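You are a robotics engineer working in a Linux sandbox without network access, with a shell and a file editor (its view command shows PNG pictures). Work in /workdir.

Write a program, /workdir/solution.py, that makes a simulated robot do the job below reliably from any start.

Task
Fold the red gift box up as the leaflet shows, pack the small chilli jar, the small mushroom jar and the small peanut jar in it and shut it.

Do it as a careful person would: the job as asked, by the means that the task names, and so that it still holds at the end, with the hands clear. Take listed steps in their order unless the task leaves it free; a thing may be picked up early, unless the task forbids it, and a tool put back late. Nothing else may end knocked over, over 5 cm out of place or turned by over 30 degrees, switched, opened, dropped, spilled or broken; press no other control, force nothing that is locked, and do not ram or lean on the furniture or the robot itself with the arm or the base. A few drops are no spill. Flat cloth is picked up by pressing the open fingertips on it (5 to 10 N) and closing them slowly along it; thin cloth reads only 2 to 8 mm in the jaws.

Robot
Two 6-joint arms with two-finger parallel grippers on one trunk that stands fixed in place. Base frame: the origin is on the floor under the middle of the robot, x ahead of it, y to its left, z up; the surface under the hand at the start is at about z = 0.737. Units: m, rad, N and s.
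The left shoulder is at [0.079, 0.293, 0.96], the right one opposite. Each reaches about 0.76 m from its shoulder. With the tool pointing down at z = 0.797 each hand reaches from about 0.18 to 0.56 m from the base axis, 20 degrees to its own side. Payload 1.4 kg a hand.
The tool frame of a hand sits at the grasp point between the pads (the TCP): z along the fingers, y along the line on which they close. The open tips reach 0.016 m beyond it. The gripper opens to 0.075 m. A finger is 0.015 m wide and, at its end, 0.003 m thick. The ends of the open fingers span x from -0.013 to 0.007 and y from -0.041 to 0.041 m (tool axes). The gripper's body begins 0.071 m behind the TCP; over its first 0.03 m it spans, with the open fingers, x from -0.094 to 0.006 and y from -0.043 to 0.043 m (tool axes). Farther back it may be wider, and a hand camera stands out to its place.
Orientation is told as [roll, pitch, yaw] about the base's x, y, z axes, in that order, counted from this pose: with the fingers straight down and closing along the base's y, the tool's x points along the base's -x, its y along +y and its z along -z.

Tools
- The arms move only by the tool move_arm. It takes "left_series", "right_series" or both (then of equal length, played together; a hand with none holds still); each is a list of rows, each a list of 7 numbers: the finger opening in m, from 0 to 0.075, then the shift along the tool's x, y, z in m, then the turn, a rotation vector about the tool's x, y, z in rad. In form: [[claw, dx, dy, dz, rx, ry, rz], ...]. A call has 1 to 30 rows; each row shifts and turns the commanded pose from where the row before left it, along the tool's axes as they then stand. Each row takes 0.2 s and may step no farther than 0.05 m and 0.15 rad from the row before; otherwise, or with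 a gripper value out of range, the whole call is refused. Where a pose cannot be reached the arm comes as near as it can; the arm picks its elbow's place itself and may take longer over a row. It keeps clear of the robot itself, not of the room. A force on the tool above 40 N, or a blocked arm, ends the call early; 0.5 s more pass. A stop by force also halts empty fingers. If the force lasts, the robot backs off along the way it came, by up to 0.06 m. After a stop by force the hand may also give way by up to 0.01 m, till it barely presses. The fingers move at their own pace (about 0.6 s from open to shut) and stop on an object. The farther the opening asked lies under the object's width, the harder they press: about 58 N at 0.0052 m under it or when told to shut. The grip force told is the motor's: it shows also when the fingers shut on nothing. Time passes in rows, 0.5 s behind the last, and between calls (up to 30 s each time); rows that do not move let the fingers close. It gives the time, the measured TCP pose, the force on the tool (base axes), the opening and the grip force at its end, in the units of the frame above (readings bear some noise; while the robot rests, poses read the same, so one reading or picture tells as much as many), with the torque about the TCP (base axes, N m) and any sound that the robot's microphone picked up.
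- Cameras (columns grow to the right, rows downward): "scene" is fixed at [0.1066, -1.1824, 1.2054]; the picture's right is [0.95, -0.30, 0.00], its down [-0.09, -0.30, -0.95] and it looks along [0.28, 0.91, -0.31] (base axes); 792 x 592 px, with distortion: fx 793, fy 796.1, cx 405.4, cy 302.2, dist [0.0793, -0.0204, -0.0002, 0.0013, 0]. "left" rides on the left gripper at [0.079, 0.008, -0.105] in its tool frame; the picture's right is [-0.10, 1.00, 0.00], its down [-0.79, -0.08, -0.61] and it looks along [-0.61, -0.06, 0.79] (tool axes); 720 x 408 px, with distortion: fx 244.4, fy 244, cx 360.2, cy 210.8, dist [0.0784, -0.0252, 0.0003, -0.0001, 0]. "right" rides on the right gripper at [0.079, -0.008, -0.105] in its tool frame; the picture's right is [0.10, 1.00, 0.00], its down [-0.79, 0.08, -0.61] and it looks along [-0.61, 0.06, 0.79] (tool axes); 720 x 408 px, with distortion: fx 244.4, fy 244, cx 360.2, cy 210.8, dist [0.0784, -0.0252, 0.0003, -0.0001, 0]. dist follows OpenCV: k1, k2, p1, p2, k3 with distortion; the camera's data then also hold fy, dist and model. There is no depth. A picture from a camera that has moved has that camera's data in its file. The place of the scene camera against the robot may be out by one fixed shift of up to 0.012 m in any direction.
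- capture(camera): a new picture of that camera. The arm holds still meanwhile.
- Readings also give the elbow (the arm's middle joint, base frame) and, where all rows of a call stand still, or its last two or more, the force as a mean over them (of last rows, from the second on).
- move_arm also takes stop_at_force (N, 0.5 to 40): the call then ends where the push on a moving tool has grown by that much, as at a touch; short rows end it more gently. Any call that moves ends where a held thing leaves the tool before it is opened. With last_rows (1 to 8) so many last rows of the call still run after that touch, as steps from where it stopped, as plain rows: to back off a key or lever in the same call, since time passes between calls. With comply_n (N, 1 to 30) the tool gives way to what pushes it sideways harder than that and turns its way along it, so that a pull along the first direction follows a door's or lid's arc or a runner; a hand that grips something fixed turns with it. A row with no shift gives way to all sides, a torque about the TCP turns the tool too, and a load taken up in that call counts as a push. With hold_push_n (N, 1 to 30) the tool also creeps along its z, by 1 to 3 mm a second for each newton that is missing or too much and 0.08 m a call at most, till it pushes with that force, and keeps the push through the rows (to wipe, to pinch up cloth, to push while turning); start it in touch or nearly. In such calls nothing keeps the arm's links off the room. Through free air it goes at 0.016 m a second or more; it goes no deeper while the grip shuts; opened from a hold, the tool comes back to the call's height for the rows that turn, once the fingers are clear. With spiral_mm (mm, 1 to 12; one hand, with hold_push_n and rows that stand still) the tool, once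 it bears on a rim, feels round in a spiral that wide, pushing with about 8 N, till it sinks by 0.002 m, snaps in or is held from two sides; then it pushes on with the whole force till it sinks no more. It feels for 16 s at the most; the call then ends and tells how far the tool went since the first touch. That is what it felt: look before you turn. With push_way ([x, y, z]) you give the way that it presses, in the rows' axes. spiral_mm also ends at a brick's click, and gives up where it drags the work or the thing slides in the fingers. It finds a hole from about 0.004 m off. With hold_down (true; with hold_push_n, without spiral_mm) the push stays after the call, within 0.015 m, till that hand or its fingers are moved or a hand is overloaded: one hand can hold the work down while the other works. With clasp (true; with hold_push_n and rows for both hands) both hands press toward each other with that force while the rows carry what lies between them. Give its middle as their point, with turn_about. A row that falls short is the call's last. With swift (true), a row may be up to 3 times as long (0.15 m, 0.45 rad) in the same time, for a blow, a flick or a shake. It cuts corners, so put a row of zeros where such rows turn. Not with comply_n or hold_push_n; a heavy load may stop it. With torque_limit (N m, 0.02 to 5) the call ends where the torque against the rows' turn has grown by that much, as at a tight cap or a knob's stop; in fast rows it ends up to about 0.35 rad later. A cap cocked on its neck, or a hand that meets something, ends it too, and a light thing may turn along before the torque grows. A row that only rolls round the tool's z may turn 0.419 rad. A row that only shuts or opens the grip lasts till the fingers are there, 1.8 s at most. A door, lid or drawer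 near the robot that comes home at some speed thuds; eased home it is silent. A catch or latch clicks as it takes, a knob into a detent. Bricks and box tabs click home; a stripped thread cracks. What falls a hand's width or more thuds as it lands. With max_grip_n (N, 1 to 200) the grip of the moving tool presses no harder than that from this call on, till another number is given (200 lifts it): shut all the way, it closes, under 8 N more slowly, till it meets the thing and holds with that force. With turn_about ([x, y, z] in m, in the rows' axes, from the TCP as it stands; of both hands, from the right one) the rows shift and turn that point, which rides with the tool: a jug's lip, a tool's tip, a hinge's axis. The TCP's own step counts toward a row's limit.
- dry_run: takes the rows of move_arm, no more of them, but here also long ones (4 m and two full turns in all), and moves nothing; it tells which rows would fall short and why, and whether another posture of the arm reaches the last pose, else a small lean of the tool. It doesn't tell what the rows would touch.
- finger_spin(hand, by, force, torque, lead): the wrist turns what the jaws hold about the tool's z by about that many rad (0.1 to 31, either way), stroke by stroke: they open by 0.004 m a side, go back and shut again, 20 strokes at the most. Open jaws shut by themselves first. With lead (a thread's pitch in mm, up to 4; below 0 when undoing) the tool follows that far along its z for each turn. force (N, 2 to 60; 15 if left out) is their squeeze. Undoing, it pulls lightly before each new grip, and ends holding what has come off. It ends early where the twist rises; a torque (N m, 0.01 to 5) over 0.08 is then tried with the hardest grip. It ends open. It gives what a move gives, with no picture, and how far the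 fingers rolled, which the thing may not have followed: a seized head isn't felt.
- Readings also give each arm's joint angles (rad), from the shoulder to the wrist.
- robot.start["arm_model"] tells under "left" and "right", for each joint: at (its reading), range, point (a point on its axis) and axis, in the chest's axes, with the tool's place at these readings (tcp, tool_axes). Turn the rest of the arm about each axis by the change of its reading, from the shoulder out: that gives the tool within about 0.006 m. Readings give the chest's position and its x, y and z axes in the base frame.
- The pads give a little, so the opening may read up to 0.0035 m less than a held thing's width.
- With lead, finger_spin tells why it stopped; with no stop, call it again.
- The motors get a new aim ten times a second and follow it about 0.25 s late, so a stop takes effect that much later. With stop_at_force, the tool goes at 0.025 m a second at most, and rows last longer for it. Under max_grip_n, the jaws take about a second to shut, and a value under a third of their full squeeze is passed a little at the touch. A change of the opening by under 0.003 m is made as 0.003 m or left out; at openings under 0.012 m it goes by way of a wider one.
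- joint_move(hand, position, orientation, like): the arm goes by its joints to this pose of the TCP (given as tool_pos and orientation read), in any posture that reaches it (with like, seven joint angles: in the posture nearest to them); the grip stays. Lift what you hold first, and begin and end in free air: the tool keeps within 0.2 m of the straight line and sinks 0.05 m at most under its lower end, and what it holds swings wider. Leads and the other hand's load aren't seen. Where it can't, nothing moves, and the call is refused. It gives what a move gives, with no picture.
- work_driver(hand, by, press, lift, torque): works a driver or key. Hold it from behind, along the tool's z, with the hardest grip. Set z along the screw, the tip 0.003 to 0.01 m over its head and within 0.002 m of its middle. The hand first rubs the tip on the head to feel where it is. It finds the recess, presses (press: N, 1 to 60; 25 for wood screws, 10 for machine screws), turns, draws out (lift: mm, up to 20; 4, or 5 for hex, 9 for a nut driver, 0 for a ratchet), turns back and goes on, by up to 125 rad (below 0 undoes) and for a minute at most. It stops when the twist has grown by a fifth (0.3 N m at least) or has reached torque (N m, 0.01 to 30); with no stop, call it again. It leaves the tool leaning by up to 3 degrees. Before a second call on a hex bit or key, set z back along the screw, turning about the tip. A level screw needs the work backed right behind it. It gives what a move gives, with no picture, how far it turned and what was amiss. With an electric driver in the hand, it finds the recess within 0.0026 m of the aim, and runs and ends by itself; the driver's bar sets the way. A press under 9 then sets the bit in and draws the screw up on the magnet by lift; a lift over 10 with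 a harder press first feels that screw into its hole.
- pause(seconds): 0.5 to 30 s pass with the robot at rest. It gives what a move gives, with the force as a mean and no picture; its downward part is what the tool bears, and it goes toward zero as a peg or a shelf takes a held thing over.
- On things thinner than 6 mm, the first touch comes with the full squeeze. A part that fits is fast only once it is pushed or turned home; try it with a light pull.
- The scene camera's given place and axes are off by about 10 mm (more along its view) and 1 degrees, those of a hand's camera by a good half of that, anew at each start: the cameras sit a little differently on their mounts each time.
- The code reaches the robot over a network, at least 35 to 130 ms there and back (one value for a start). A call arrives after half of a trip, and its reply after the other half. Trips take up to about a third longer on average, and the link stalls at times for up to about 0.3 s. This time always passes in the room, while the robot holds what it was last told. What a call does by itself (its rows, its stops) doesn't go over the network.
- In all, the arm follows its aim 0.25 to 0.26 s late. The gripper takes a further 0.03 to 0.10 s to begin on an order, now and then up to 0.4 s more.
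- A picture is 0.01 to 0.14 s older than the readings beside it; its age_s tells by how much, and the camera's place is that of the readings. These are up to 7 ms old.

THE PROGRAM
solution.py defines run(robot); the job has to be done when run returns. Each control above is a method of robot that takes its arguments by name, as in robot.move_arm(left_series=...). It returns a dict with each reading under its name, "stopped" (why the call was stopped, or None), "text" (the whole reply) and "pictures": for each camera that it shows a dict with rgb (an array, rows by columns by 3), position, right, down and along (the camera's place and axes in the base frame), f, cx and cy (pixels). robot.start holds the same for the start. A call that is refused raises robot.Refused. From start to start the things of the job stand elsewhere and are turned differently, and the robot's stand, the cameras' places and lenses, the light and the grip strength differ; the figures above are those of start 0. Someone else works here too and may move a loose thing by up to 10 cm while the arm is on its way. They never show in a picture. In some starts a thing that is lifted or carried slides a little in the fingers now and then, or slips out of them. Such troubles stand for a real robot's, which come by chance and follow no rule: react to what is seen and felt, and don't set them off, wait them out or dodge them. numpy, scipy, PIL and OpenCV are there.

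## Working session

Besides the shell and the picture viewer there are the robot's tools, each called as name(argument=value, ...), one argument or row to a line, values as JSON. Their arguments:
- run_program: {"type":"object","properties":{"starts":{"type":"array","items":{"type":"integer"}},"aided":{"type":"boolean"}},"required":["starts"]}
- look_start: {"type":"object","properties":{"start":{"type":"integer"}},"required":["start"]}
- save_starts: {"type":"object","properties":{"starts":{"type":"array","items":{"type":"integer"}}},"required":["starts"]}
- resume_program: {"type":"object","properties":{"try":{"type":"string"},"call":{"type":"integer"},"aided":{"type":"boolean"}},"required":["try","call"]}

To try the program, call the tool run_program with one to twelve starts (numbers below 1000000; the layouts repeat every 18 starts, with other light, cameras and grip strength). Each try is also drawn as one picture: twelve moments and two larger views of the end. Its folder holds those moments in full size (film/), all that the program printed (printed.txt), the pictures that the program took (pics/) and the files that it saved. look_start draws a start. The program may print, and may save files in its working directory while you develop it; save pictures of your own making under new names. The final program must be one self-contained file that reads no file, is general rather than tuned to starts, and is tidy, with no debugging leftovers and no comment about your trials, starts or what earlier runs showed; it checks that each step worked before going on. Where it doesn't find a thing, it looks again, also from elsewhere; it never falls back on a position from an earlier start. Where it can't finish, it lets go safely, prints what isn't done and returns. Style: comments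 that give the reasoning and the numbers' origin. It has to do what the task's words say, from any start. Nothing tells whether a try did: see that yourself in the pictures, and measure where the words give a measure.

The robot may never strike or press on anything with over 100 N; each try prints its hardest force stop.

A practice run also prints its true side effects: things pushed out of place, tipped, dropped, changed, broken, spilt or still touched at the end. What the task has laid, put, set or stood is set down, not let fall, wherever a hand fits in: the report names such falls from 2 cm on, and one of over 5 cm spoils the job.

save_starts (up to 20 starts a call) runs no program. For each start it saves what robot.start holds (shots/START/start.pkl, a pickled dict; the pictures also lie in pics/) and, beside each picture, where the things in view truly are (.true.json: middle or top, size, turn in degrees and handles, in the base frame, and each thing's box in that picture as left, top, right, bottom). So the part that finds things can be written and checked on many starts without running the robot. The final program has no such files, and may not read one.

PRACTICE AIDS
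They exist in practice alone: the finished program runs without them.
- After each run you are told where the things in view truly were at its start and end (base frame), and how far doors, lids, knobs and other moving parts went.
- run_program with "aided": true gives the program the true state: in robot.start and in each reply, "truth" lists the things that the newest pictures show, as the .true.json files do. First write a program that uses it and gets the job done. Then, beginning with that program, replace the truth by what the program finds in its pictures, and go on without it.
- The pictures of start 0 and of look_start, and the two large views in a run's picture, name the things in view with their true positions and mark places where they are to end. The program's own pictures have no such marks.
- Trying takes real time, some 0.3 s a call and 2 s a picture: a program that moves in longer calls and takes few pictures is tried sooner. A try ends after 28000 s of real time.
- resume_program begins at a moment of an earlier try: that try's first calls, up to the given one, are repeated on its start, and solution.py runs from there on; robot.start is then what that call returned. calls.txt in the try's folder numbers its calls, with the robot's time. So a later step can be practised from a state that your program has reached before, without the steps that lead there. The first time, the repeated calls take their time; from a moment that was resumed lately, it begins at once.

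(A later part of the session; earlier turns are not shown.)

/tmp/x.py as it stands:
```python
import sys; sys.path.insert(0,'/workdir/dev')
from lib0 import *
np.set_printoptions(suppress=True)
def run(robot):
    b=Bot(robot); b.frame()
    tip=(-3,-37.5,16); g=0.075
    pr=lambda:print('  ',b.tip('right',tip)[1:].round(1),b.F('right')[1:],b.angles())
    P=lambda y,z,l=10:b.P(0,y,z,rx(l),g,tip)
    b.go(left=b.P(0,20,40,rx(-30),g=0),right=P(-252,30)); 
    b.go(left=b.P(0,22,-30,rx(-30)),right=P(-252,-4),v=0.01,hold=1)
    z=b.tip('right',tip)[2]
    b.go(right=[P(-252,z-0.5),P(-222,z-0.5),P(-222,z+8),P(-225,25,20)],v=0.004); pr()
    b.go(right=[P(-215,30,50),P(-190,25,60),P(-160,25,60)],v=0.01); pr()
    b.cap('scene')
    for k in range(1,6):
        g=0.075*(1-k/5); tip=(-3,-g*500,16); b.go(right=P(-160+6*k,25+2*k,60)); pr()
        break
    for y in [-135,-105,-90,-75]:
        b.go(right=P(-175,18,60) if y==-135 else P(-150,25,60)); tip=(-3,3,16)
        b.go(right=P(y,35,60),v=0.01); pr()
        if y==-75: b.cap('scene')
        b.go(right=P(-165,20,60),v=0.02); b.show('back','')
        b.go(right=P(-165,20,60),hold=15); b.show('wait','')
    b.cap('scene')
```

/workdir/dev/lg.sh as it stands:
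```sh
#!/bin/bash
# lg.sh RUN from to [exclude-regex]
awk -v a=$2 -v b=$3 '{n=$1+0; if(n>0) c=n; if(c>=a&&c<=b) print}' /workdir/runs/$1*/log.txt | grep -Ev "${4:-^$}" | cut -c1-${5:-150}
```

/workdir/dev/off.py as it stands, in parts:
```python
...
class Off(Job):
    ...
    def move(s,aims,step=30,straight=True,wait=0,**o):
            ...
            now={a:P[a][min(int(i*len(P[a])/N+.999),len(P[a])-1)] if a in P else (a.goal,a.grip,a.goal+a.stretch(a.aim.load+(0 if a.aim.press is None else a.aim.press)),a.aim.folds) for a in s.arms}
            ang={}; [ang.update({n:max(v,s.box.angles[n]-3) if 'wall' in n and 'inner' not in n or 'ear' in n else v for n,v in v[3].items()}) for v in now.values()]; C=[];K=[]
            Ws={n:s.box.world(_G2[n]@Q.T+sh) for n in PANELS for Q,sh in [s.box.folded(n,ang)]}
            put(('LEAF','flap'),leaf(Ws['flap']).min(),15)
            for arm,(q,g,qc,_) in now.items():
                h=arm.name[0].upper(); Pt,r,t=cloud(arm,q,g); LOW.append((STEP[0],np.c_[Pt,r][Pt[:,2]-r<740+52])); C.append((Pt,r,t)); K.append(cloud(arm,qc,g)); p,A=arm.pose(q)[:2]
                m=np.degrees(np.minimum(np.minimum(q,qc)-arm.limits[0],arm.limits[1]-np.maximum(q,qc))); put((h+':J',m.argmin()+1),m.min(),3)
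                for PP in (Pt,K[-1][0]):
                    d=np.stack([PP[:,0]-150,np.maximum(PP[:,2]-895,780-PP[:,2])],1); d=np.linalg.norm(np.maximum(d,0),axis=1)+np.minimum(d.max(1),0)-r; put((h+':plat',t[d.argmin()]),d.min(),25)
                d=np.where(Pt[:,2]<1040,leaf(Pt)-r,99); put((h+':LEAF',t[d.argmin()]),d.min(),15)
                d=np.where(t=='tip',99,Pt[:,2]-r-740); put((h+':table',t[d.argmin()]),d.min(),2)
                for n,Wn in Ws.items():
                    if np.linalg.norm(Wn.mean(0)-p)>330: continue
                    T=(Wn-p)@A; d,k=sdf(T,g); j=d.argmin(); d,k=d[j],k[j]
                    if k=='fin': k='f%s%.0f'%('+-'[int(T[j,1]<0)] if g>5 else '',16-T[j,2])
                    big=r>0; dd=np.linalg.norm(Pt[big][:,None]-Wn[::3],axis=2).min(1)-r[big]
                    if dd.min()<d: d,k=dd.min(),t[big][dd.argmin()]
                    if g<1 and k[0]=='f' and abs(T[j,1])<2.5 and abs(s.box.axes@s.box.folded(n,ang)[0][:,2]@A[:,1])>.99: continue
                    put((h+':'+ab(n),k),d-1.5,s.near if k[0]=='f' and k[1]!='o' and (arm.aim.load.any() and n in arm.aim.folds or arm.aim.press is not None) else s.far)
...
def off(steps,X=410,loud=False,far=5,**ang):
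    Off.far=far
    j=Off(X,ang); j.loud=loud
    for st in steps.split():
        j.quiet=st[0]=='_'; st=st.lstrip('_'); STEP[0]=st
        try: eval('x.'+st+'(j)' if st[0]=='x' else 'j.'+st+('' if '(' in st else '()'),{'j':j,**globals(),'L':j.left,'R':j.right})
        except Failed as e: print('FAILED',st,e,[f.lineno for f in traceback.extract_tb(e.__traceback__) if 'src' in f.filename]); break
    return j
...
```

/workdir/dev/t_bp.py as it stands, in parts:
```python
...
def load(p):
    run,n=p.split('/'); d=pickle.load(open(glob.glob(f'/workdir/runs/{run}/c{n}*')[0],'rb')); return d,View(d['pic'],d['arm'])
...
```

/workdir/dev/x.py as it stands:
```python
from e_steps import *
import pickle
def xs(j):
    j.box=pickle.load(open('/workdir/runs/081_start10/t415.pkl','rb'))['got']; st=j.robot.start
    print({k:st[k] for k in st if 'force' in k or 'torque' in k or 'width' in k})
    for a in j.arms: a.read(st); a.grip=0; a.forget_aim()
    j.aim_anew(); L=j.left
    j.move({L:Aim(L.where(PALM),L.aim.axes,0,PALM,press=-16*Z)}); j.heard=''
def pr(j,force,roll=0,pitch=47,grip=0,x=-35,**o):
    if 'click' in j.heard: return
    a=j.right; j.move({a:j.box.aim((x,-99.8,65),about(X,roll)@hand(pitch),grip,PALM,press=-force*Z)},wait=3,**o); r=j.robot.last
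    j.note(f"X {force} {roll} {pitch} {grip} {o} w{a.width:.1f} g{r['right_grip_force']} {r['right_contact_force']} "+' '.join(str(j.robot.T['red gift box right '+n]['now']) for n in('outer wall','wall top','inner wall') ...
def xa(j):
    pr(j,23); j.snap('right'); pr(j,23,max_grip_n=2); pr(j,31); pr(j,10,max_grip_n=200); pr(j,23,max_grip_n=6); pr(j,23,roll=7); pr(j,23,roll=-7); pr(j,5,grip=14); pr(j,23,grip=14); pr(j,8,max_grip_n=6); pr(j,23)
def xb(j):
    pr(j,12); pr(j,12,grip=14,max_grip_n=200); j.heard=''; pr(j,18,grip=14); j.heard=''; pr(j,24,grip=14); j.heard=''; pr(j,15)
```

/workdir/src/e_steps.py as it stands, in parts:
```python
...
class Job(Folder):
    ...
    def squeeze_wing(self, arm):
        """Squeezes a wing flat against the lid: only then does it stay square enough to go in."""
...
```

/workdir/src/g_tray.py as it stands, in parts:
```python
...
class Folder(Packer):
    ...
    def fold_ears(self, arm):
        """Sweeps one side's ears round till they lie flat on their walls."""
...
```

View /workdir/out/a.png

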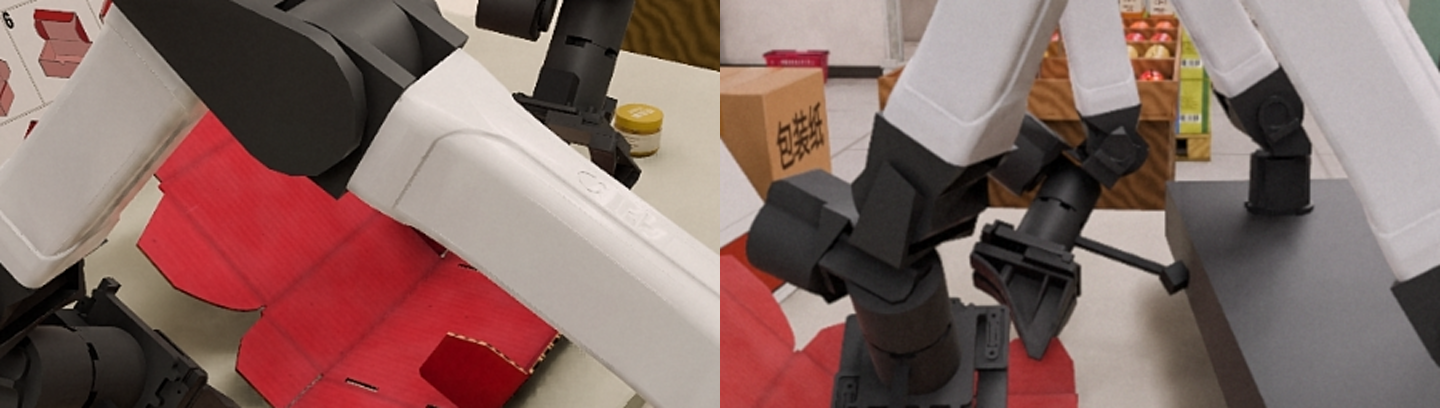

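```bash
cd /workdir; dev/lg.sh 090_start19 255 266 "ear" 120;  dev/lg.sh 090_start19 289 330 "" 120; echo; dev/lg.sh 090_start35 160 190 "pry" 120; cat > /tmp/s.py <<'E'
import pickle,glob,sys
sys.path[:0]=['/workdir/dev','/workdir/src']
from harness import *
d=pickle.load(open(sorted(glob.glob('/workdir/runs/090_start35/s1[5-9]*.pkl'))[-1],'rb')); print([a.errors[:12].round(3).tolist() for a in d['arms']])
E
python3 /tmp/s.py
```

```text
263 track (386,-4,1) e(-1.8,0.7,-0.0) fw=62 bw=34 l=5 rfe=91/88 rbe=90/88 1.5s
291 track (387,-5,0) e(-1.4,-1.4,-0.1) fw=61 bw=34 l=5 lfe=85/89 rlw=2/1 1.9s
291 == fold the left ears in t=612/404 box(1,1,0,0,0)
    ## 298 move_arm 415.8 stopped in row 3 (left hand): the force on the tool passed its limit at 40 N (the readings are
298 fail a move ended early: stopped in row 3 (left hand): the force on the tool passed its limit at 40 N (the readings 
308 track (387,-3,0) e(-1.4,-1.3,-0.1) fw=61 bw=36 l=2 lfe=92/89 rlw=1/1 1.7s
308 == fold the left ears in t=642/428 box(1,1,0,0,0)
317 ear 30 Le(-0,-1,1)F(-1,-1,0) Re(-1,0,3)F(0,0,-26) lbe=26 row=2 box(1,1,0,0,2)
318 ear 60 Le(1,-0,-0)F(-0,-1,-0) lbe=51
319 ear 90 Le(0,-0,-3)F(-0,-1,0) lbe=89 row=-0 box(1,1,0,0,0)
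320 ear 120 Le(-3,0,-1)F(0,-1,0) bw=42 lbe=121
321 ear 150 Le(-1,3,2)F(3,-2,-3) bw=38 lbe=148
322 ear 176 Le(2,4,2)F(4,-3,-5) bw=27 lbe=172
328 track (388,-1,0) e(-0.2,0.3,-0.2) fw=61 bw=36 l=3 lfe=86/89 lbe=93/89 rlw=-2/1 1.4s
328 == fold the right wall t=680/457 bw=27 lbe=89 box(0,-0,0,0,0)

165 slid Le(4,1,0)F(2,-2,-8) Re(-2,-2,0)F(4,2,-8) liw=0 box(-9,1,0,-1,0)
169 track (411,1,-1) e(0.7,-0.5,-0.3) bw=41 l=5 rbe=26/27 0.7s
177 down Le(-0,1,2)F(0,-1,-26) Re(0,-1,0)F(-0,1,-4) bw=43 box(-1,1,0,0,0)
178 push Re(-1,-2,0)F(0,6,-3)
185 track (411,1,-2) e(0.5,-0.7,-0.5) bw=42/43 l=4/4 rfe=26/27 rbe=26 0.6s
190 fail a move ended early: right hand out of reach, approached as far as the arm can: row 1 (row 1: the arm would meet
[[-0.003, -0.002, 0.002, -0.013, 0.041, -0.019, 5.387, -1.194, -2.161, -0.003, -0.003, 0.001], [0.008, -0.001, 0.01, -0.109, -0.024, -0.052, -5.387, 1.194, 2.161, -0.002, -0.004, 0.002]]
```

```bash
cd /workdir; sed -i "s/put((h+':plat',t\[d.argmin()\]),d.min(),25)/put((h+':plat',t[d.argmin()]),d.min(),45)/; s/d=np.where(t=='tip',99,Pt\[:,2\]-r-740); put((h+':table'/d=np.where(t=='tip',3,0)+Pt[:,2]-r-740; put((h+':table'/" dev/off.py; cat > all.sh <<'E'
#!/bin/bash
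# all steps offline; $1 = grep pattern, $2 = shift of X
D=${2:-0}
(python3 dev/off.py "raise_back" X=$((285+D)) &
python3 dev/off.py "flip_back" X=$((316+D)) bw=33 rbe=26; wait
python3 dev/off.py "raise_front" X=$((${FX:-420}+D)) bw=43 rbe=25 &
python3 dev/off.py "fold_ears(R)" X=$((385+D)) fw=69 bw=43 rbe=25 rfe=9; wait
python3 dev/off.py "fold_ears(L)" X=$((385+D)) fw=62 bw=33 rbe=89 rfe=89 &
python3 dev/off.py "right_side left_side" X=$((385+D)) fw=61 bw=35 be=89 fe=89; wait
python3 dev/off.py "pack pack pack crease_wings squeeze_wing(L) squeeze_wing(R) crease_flap tuck" X=$((390+D)) fw=89 bw=89 be=89 fe=89 ow=90 wt=90 iw=90 ) | grep -oE "^[a-z_]+:[0-9]+|^FAILED.*| [^ ]*($1)[^ ]*" | tr -d '\n' | sed -E 's/([a-z_]+:[0-9]+|FAILED)/\n\1/g' | grep -E "=|FAIL"
E
chmod +x all.sh; ./all.sh "plat|table" -10
```

```text
lift_by_ear:74 L:plat/fin=36
lift_by_ear:85 R:plat/cam=42
lift_by_ear:85 R:plat/fore=20
raise_back:97 R:plat/cam=26
lift_by_ear:78 R:plat/cam=36
lift_by_ear:79 R:plat/cam=28
lift_by_ear:79 R:plat/cam=20
lift_by_ear:85 R:plat/cam=22
lift_by_ear:85 R:plat/cam=42
flip_front:163 L:plat/fore=39
flip_front:163 L:plat/fore=29
flip_front:172 L:plat/fore=40
fold_ears:205 L:table/tip=-9
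fold_ears:209 L:table/tip=-3
draw_front:252 L:plat/cam=43
draw_front:254 L:plat/cam=18
draw_front:256 L:plat/cam=37
draw_front:267 L:plat/cam=28
press_home:340 R:plat/cam=27
press_home:344 R:plat/cam=40
unclamp:370 L:plat/cam=41
press_home:340 L:plat/cam=27
press_home:344 L:plat/cam=40
press_home:340 R:plat/cam=17
press_home:344 R:plat/cam=40
pick:61 R:plat/cam=36
pick:69 R:plat/cam=40
```

```bash
cd /workdir; ls; wc -l src/*.py
```

```text
all.sh
chk.sh
dev
go.sh
old
out
pics
runs
shots
solution.py
src
start0
   59 src/a_base.py
  308 src/b_arm.py
  161 src/c_box.py
  181 src/d_see.py
  220 src/d_track.py
  168 src/e_bench.py
  223 src/e_steps.py
  152 src/f_jars.py
  387 src/g_tray.py
 1859 total
```

```bash
cd /workdir; cat src/g_tray.py
```

```text
from f_jars import *
# ------------------------------------------------------------------------------------------
# Folding the tray. A crease that was bent to a degrees springs back to 0.57 (a - 14), so each
# panel is bent well past where it is to stay.
# ------------------------------------------------------------------------------------------


# Where the box's middle is put. At LID_X the hand that bends the lid keeps clear of the leaflet on
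# one side and of the robot's stand on the other; at TRAY_X the hands get at all four walls.
LID_X, TRAY_X = 316, 385
EAR_IN = 78  # an ear that springs back farther than this blocks its side wall
HOLD = 24  # N on the blank; with the joints' friction, more would trip the robot's 40 N stop


def sprung_back(degrees):
    return 0.57 * (degrees - 14)


class Folder(Packer):
    def pry(self, arm, name, spot, angle):
        """Bends a panel up from the table far enough that it keeps a gap for a finger.

        No finger gets under flat card. But a pad that is pressed against the cut edge, toward the
        crease, takes it along by friction, as long as it moves slowly."""
        box, panel, mirror = self.box, PANELS[name], arm.side > 0
        length = vec(*spot, 0) @ panel.way - panel.crease
        expected = swapped({name: sprung_back(min(angle, 50))}, mirror)

        def at(degrees, out=0, up=0, push=0, down=0):
            way = panel.way * cos(degrees) + Z * sin(degrees)
            lift = (Z * cos(degrees) - panel.way * sin(degrees)) * panel.moment / length + 1.5 * Z
            return box.aim(foot + (length + out) * way + up * Z, hand(0, 9, -2.5), 60, finger(-1, 60),
                           lift * min(1, degrees / 12),
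                           -push * way - down * Z if push or down else None, mirror, {name: degrees})

        def gapes():
            return swapped(box.angles, mirror)[name] > 0.6 * sprung_back(min(angle, 50))

        for push in (5, 6, 7.5):
            if gapes():
                return
            foot = vec(*spot, 0) - length * panel.way
            self.fly({arm: at(0, 7, 35)})
            self.move({arm: at(0, 6, 5)})
            self.settle(arm)
            self.move({arm: at(0, 5.5, 0, down=3)})
            self.note('down')
            arm.trim = np.zeros(6)
            self.move({arm: at(0, -2, push=push, down=3)}, wait=1)
            self.note('push')
            foot += box.own(arm.where()) * (1, -arm.side, 1) - vec(*spot, 0)
            for part in (np.arange(0, 8, 1.0), np.arange(8, 20, 2.0), np.linspace(20, angle, 6)):
                self.move({arm: [at(degrees, push=push) for degrees in part]}, step=3.5)
                self.note('pry %d' % part[-1])
            self.move({arm: [at(angle / 2, push=push / 2), replace(at(angle / 2, 12), load=np.zeros(3)),
                             replace(at(angle / 2, 25, 40), load=np.zeros(3))]})
            self.rest(arm)
            self.track(expected, arm)
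        if not gapes():
            raise Failed('a panel does not come up from the table')

    def lift_by_ear(self, end, stages):
        """The right hand pries up an ear, pinches it and swings its wall up by it through the
        `stages`, pairs of the wall's and the ear's angles. The table takes the reaction."""
        box, arm, way = self.box, self.right, 1 if end == 'back' else -1
        wall, ear = end + ' wall', f'right {end} ear'

        def at(*angles, back=0, grip=0):
            folds = dict(zip((wall, ear), angles))
            own, shift = box.folded(ear, folds)
            return box.aim(own @ vec(96 * way, -131, 1.5) + shift,
                           own @ hand(0, 90, 0, way * (20 - back / 4)), grip, TIP + back * Z, folds=folds)
        if box.angles[ear] < 15 and box.angles[wall] < 10:
            self.bear_on({self.left: box.aim((25 * way, 55, CARD), hand(0, -40, -90), 65)}, HOLD, 30)
            self.pry(arm, ear, (82 * way, -157.8), 60)
        now = box.angles[wall], max(box.angles[ear], 36)
        clear = at(now[0], now[1] + 3, back=50, grip=30)
        self.fly({arm: clear.moved(30 * Z)})
        self.follow({arm: [clear, at(*now, back=34, grip=30), at(*now, back=1, grip=30)]})
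        self.pinch(arm)
        if self.left.aim.press is not None:
            self.let_up(self.left)
        self.rest(self.left)
        for angles in stages:
            self.follow({arm: [at(max(angles[0], now[0]), angles[1])]})
            self.note('lift %d' % angles[0])
        self.settle(arm)
        self.note('lifted')
        return at

    def raise_back(self):
        """Lifts the back wall with the lid, and draws the blank to where it is bent further."""
        box, arm = self.box, self.right
        self.slide(self.flat_x, (20, -135), 20)
        at = self.lift_by_ear('back', ((10, 45), (34, 50), (55, 52), (76, 52)))
        arm.trim = np.zeros(6)
        self.move({arm: at(34, 34)}, 12)
        box.origin[:2] = LID_X, 0
        self.follow({arm: [at(34, 34)]}, 2, 8)
        self.move({arm: at(32, 32)})
        self.move({arm: at(32, 32, grip=30)}, wait=2)
        self.move({arm: at(32, 32, back=60, grip=30)})
        self.rest()
        self.track({'back wall': 32, 'right back ear': 26})

    def by_wing(self, wall, back=0, grip=0, load=0.0):
        """The right hand's hold on the lid's wing, with the back wall at this angle. The wing is
        tilted, no more than it springs back from, to keep the wrist up."""
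        folds = {'back wall': wall, 'lid': self.box.angles['lid'] + 4 * load,
                 'right lid wing': np.interp(wall, (35, 90, 125), (15, 0, -6)) + back / 10}
        own, shift = self.box.folded('right lid wing', folds)
        return self.box.aim(own @ vec(180, -114, 1.5) + shift, own @ hand(0, 90, 0, 14), grip,
                            TIP + back * Z, load * own[:, 2], folds=folds)

    def by_ear(self, wall, back=0, grip=0):
        """Its hold on the back ear, once that is folded in."""
        folds = {'back wall': wall}
        own, shift = self.box.folded('right back ear', folds)
        return self.box.aim(own @ vec(100, -130, 1.5) + shift, hand(wall - 38 + back / 3), grip,
                            TIP + back * Z, folds=folds)

    def flip_back(self):
        """Bends the back wall well over by the lid's wing. The left hand holds the blank by its
        side wall, since the lid sweeps over all the rest."""
        box, arm, at = self.box, self.right, self.by_wing
        self.slide(LID_X, within=12)
        self.bear_on({self.left: box.aim((0, 200, CARD), hand(0, -35, -90), OPEN)}, HOLD, 30)
        now = box.angles['back wall']
        self.fly({arm: at(now, 65, 50).moved(30 * Z)})
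        self.follow({arm: [at(now, 50, 50), at(now, 0, 50)]})
        self.pinch(arm)
        for wall in (65, 90, 110):  # beyond that the bent ear jams on the side wall
            self.follow({arm: [at(wall, load=1.7)]}, 2)
            self.note('back %d' % wall)
        self.settle(arm, within=3, most=2, tries=2)
        self.note('set')
        arm.trim = np.zeros(6)
        self.move({arm: [at(95, load=1), at(75, load=0.5), at(55)]}, 20)
        self.move({arm: at(55, 0, 40)}, wait=2)
        self.move({arm: at(55, 65, 40)})
        self.let_up(self.left, height=30)
        self.rest()
        self.track({'back wall': 49, 'lid': 2})

    def raise_front(self):
        """The right hand lifts the front wall by its ear; the left takes it over and bends it."""
        self.slide(420, within=12)
        self.lift_by_ear('front', ((10, 45), (34, 48), (58, 48)))
        self.box.angles['right front ear'] = 48
        self.track({'front wall': 58}, self.left)
        self.flip_front()

    def flip_front(self):
        """Pinches the front wall, draws the box nearer by it and bends it to its stop."""
        box, arm = self.box, self.left

        def at(wall, back=0, grip=0):
            own, shift = box.folded('front wall', {'front wall': wall})
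            return box.aim(own @ vec(-103, -88, 1.5) + shift, own @ hand(0, 90, 180, -36), grip,
                           TIP + back * Z, mirror=True, folds={'front wall': wall})
        now = max(box.angles['front wall'], 55)
        self.hop({arm: at(now, 70, 40)})
        self.follow({arm: [at(now, 35, 40), at(now, 0, 40)]})
        self.pinch(arm)
        if self.right.grip == 0:
            self.move({self.right: replace(self.right.aim, grip=30)}, wait=2)
            self.move({self.right: self.right.aim.backed(38, folds={})})
            self.note('alone')
            self.rest(self.right)
        box.origin[:2], box.yaw = (TRAY_X, 0), 0.0
        for wall in (80, 100, 120, 137):
            self.follow({arm: [at(wall)]})
            self.note('front %d' % wall)
        self.settle(arm)
        self.note('set')
        arm.trim = np.zeros(6)
        self.follow({arm: [at(105), at(70)]})
        self.settle(arm)
        self.move({arm: at(70, 0, 30)}, wait=2)
        self.move({arm: [at(70, 70, 30), at(70, 70, 30).moved(30 * Z)]})
        self.rest()
        self.track({'front wall': 70, 'right front ear': 8})

    def fold_ears(self, arm):
        """Sweeps one side's ears round till they lie flat on their walls."""
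        box, mirror = self.box, arm.side > 0
        self.slide(TRAY_X, within=25)
        hold = box.aim((0, 165, CARD), hand(0, -35, -90), OPEN, mirror=mirror)
        self.hop({self.other(arm): hold.backed(30)})
        self.bear_on({self.other(arm): hold}, HOLD, 30)

        def at(end, ear, gap=0, out=44):
            # The wall yields to the finger: inward at first, outward at last.
            give = 0 if gap > 5 else np.interp(ear, (90, 150), (8, -6))
            folds = {f'right {end} ear': ear, end + ' wall': box.angles[end + ' wall'] + give}
            poses = (((60, 60, 51, 48), (22, 22, 78, 95), (0, -33, -42, -45)) if end == 'back' else
                     ((51, 51, 51, 45), (90, 90, 90, 90), (0, 0, 0, 10)))
            axes = hand(0, *(np.interp(ear, (0, 90, 125, 175), values) for values in poses))
            return against(box, f'right {end} ear', (87 if end == 'back' else -87, -99.8 - out), folds,
                           axes, gap=gap, load=0 if gap else 1.4, mirror=mirror)
        for end in ('front', 'back'):
            now = box.angles[f'{arm.name} {end} ear']
            if now > EAR_IN:
                continue
            self.hop({arm: at(end, now, 22, 72)}, 100)
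            self.move({arm: at(end, now, 22)})
            for ear in (30, 60, 90, 120, 150, 176):
                if ear > now:
                    self.follow({arm: [at(end, ear)]}, 3)
                    self.note('ear %d' % ear)
            arm.trim = np.zeros(6)
            self.move({arm: [at(end, 150, 1), at(end, 120, 1), at(end, 95, 3), at(end, 78, 15)]}, 20)
        self.move({arm: arm.aim.backed(60)})
        self.let_up(self.other(arm), height=40)
        self.rest()
        ears = {f'{arm.name} {end} ear': 89.0 for end in ('front', 'back')}
        self.track(ears)
        if all(box.angles[ear] > EAR_IN for ear in ears):
            box.lock(ears)

    def draw_back(self):
        """The right hand stands the back wall up by its ear, or by the lid's wing if a side wall
        that has sprung open hangs over the ear."""
        box, arm = self.box, self.right
        at = self.by_ear if box.angles['right outer wall'] < 25 else self.by_wing
        now = box.angles['back wall']
        self.hop({arm: at(now, 45, 35)})
        self.follow({arm: [at(now, 20, 35), at(now, 0, 35)]})
        self.settle(arm)
        self.pinch(arm)
        self.follow({arm: [at((now + 87) / 2), at(87)]})
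        for _ in range(3):
            self.settle(arm)
            self.note('drawn')
            self.track({'back wall': 87}, self.left)
            if abs(box.angles['back wall'] - 87) < 2:
                return
            self.move({arm: arm.aim.moved(at(87).at - at(np.clip(box.angles['back wall'], 75, 92)).at)}, 5)
        raise Failed('the back wall does not stand upright')

    def draw_front(self):
        """The left hand's body drags the front wall up by its ear; its fingers then clamp both
        ears of that side, which holds both walls and, pressed down, the box."""
        box, arm = self.box, self.left

        def at(wall, up=0, press=None):
            folds = {'front wall': wall, 'right front ear': 90}
            own, shift = box.folded('right front ear', folds)
            return box.aim(own @ vec(-123.2, -120, 1.5) + shift + up * Z, hand(50), 30, PALM,
                           press=press, mirror=True, folds=folds)
        now = box.angles['front wall']
        self.hop({arm: at(now, 65)}, 150)
        self.follow({arm: [at(now, 30), at(now, 6), at(now, -1)]})
        self.move({arm: [at(now, press=-force * Z) for force in (2, 4, 10)]})
        self.note('drawn')
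        self.follow({arm: [at(wall, press=-10 * Z) for wall in (80, 97)]}, 1.5)
        self.note('drawn')
        # The wall stops at 92 degrees, where it would jam the inner wall; 88 is right.
        stop = replace(self.slack(arm), press=-6 * Z)
        self.move({arm: stop})
        self.note('eased')
        self.follow({arm: [stop.moved(-back * box.axes[:, 0]) for back in (3.5, 7)]}, 2.5)
        self.settle(arm, most=2.5, tries=2)
        self.note('backed')
        self.pinch(arm)
        self.move({self.right: replace(self.right.aim, grip=35)}, wait=2)
        self.move({arm: replace(self.slack(arm), press=-18 * Z),
                   self.right: self.right.aim.backed(55, folds={})})
        self.rest(self.right)
        self.track({'front wall': 87, 'back wall': 87}, self.right)
        if min(box.angles['front wall'], box.angles['back wall']) < 83:
            raise Failed('the walls slipped back')

    def raise_side(self, arm):
        box, mirror = self.box, arm.side > 0
        self.pry(arm, 'right wall top', (-38, -242.5), 68)

        def at(outer, top, out, lean, grip=0):
            folds = {'right outer wall': outer, 'right wall top': top, 'right inner wall': 8}
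            return against(box, 'right inner wall', (5, -175.1 - out), folds,
                           about(X, lean) @ hand(outer * 0.4), grip, 1, 0, 1.3, mirror)
        low = box.aim((5, -250, 6), hand(0, 52), mirror=mirror)
        self.fly({arm: low.moved(50 * Z)})
        self.move({arm: low})
        for aim in (at(0, 0, 42, 52), at(15, 24, 44, 50), at(40, 25, 46, 42), at(65, 25, 46, 30, 50),
                    at(86, 27, 46, 22, 55)):
            self.follow({arm: [aim]}, 3)
            self.note('raise')

    def raise_side_again(self, arm):
        """Takes a side wall that has sprung open into the open hand and stands it up."""
        now = self.box.angles[arm.name + ' outer wall']

        def at(outer, gap=0):
            return against(self.box, 'right outer wall', (5, -152), {'right outer wall': outer},
                           about(X, np.interp(outer, (45, 90), (52, 24))) @ hand(outer * 0.4), OPEN, -1,
                           gap, 0 if gap else 1.5, arm.side > 0)
        self.fly({arm: at(now, 12).backed(50)})
        self.follow({arm: [at(now, 12), at((now + 88) / 2), at(88)]}, 3)
        self.note('raise')

    def roll_side(self, arm, first):
        """One finger rolls the inner wall over the ears while the other backs the outer wall.
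        Toward the end the hand leans inward, so that the inner finger rises as it closes and
        keeps the tabs from jamming on the floor."""
        box = self.box

        def at(top, inner, lean, load, out=50):
            folds = {'right outer wall': 90, 'right wall top': top, 'right inner wall': inner}
            own, shift = box.folded('right inner wall', folds)
            _, y, z = own @ vec(0, -175.1 - out, 0) + shift - (0, -104.8, 67)
            grip = min(y / cos(lean) if lean > 0 else y * cos(lean) + z * sin(lean), 58)
            return against(box, 'right inner wall', (5, -175.1 - out), folds, about(X, lean) @ hand(35),
                           max(grip, 55 * (inner < 15)), 1, 0, load, arm.side > 0)
        for aim in [at(60, 10, 20, 2, 48)] * first + [at(88, 12, 18, 2, 48), at(92, 35, 8, 1),
                                                     at(94, 52, -6, 0), at(94, 64, -14, 0)]:
            self.follow({arm: [aim]}, 2)
            self.note('roll %.1f %.1f' % (aim.grip, arm.width))
        self.move({arm: [at(90, 73, -14, 1), at(85, 82, -14, 1), at(80, 90, -14, 1), at(76, 98, -13, 1),
                         at(74, 102, -11, 1), at(72, 106, -9, 0)]}, 4, wait=1)
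        self.note('roll %.1f' % arm.width)

    def seat_side(self, arm):
        """A light grip keeps the tabs over their slots till the hand's body bears on the wall."""
        arm.trim = np.zeros(6)
        self.move({arm: self.box.aim((-35, -99.8, 74), hand(43), 0, PALM, mirror=arm.side > 0)}, 4,
                  wait=4, max_grip_n=6)
        self.note('seat shut %.1f' % arm.width)
        for force in (20, 24, 24):
            self.press_home(arm, force)
            if 'click' in self.heard:
                return
        self.unclamp(arm, OPEN)
        raise Failed(f'the tabs of the {arm.name} wall did not click home')

    def press_home(self, arm, force):
        """The fingers open for a moment, or their friction would take up the push."""
        def at(push, grip=0):
            return self.box.aim((-35, -99.8, 65), hand(47), grip, PALM, press=-push * Z, mirror=arm.side > 0)
        self.move({arm: [at(12), at(12), at(force)]}, wait=1)
        self.note('seat %.1f' % arm.width)
        self.move({arm: at(force, 14)}, wait=3, max_grip_n=200)
        self.note('seat open')
        self.move({arm: at(15)}, wait=2)

    def fold_side(self, arm):
        """Folds one side wall while the other hand holds; then this hand holds and that one rests."""
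        box, other = self.box, self.other(arm)
        first = box.angles[arm.name + ' outer wall'] < 25
        (self.raise_side if first else self.raise_side_again)(arm)
        self.heard = ''
        self.roll_side(arm, first)
        self.seat_side(arm)
        box.lock({f'{arm.name} {part}': 90.0 for part in ('outer wall', 'wall top', 'inner wall')})
        if f'{other.name} outer wall' in box.locked:
            self.press_home(other, 24)  # only now are the ears low enough for its last 1 mm
        self.unclamp(other)
        self.track({}, other)

    def clamp_side(self, arm):
        """Takes hold of a side wall that is already folded."""
        hold = self.box.aim((-35, -99.8, 72), hand(47), 30, PALM, mirror=arm.side > 0)
        self.hop({arm: hold.moved(vec(-35, 0, 70))}, 150)
        self.follow({arm: [hold.moved(vec(-15, 0, 30)), hold]})
        self.press_home(arm, 15)

    def unclamp(self, arm, grip=30):
        self.move({arm: self.slack(arm)})
        self.move({arm: replace(arm.aim, grip=grip)}, wait=2)
        self.move({arm: arm.aim.moved(vec(-35, 0, 70))})
        self.rest(arm)

    def right_side(self):
        if self.box.angles['right wall top'] < 10:
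            self.slide(TRAY_X, within=14)
        self.draw_back()
        self.draw_front()
        self.fold_side(self.right)

    def left_side(self):
        if self.right.aim.press is None:
            self.clamp_side(self.right)
        self.fold_side(self.left)
        self.unclamp(self.left)
        self.box.lock({'front wall': 89.0, 'back wall': 89.0})
        self.track()
```

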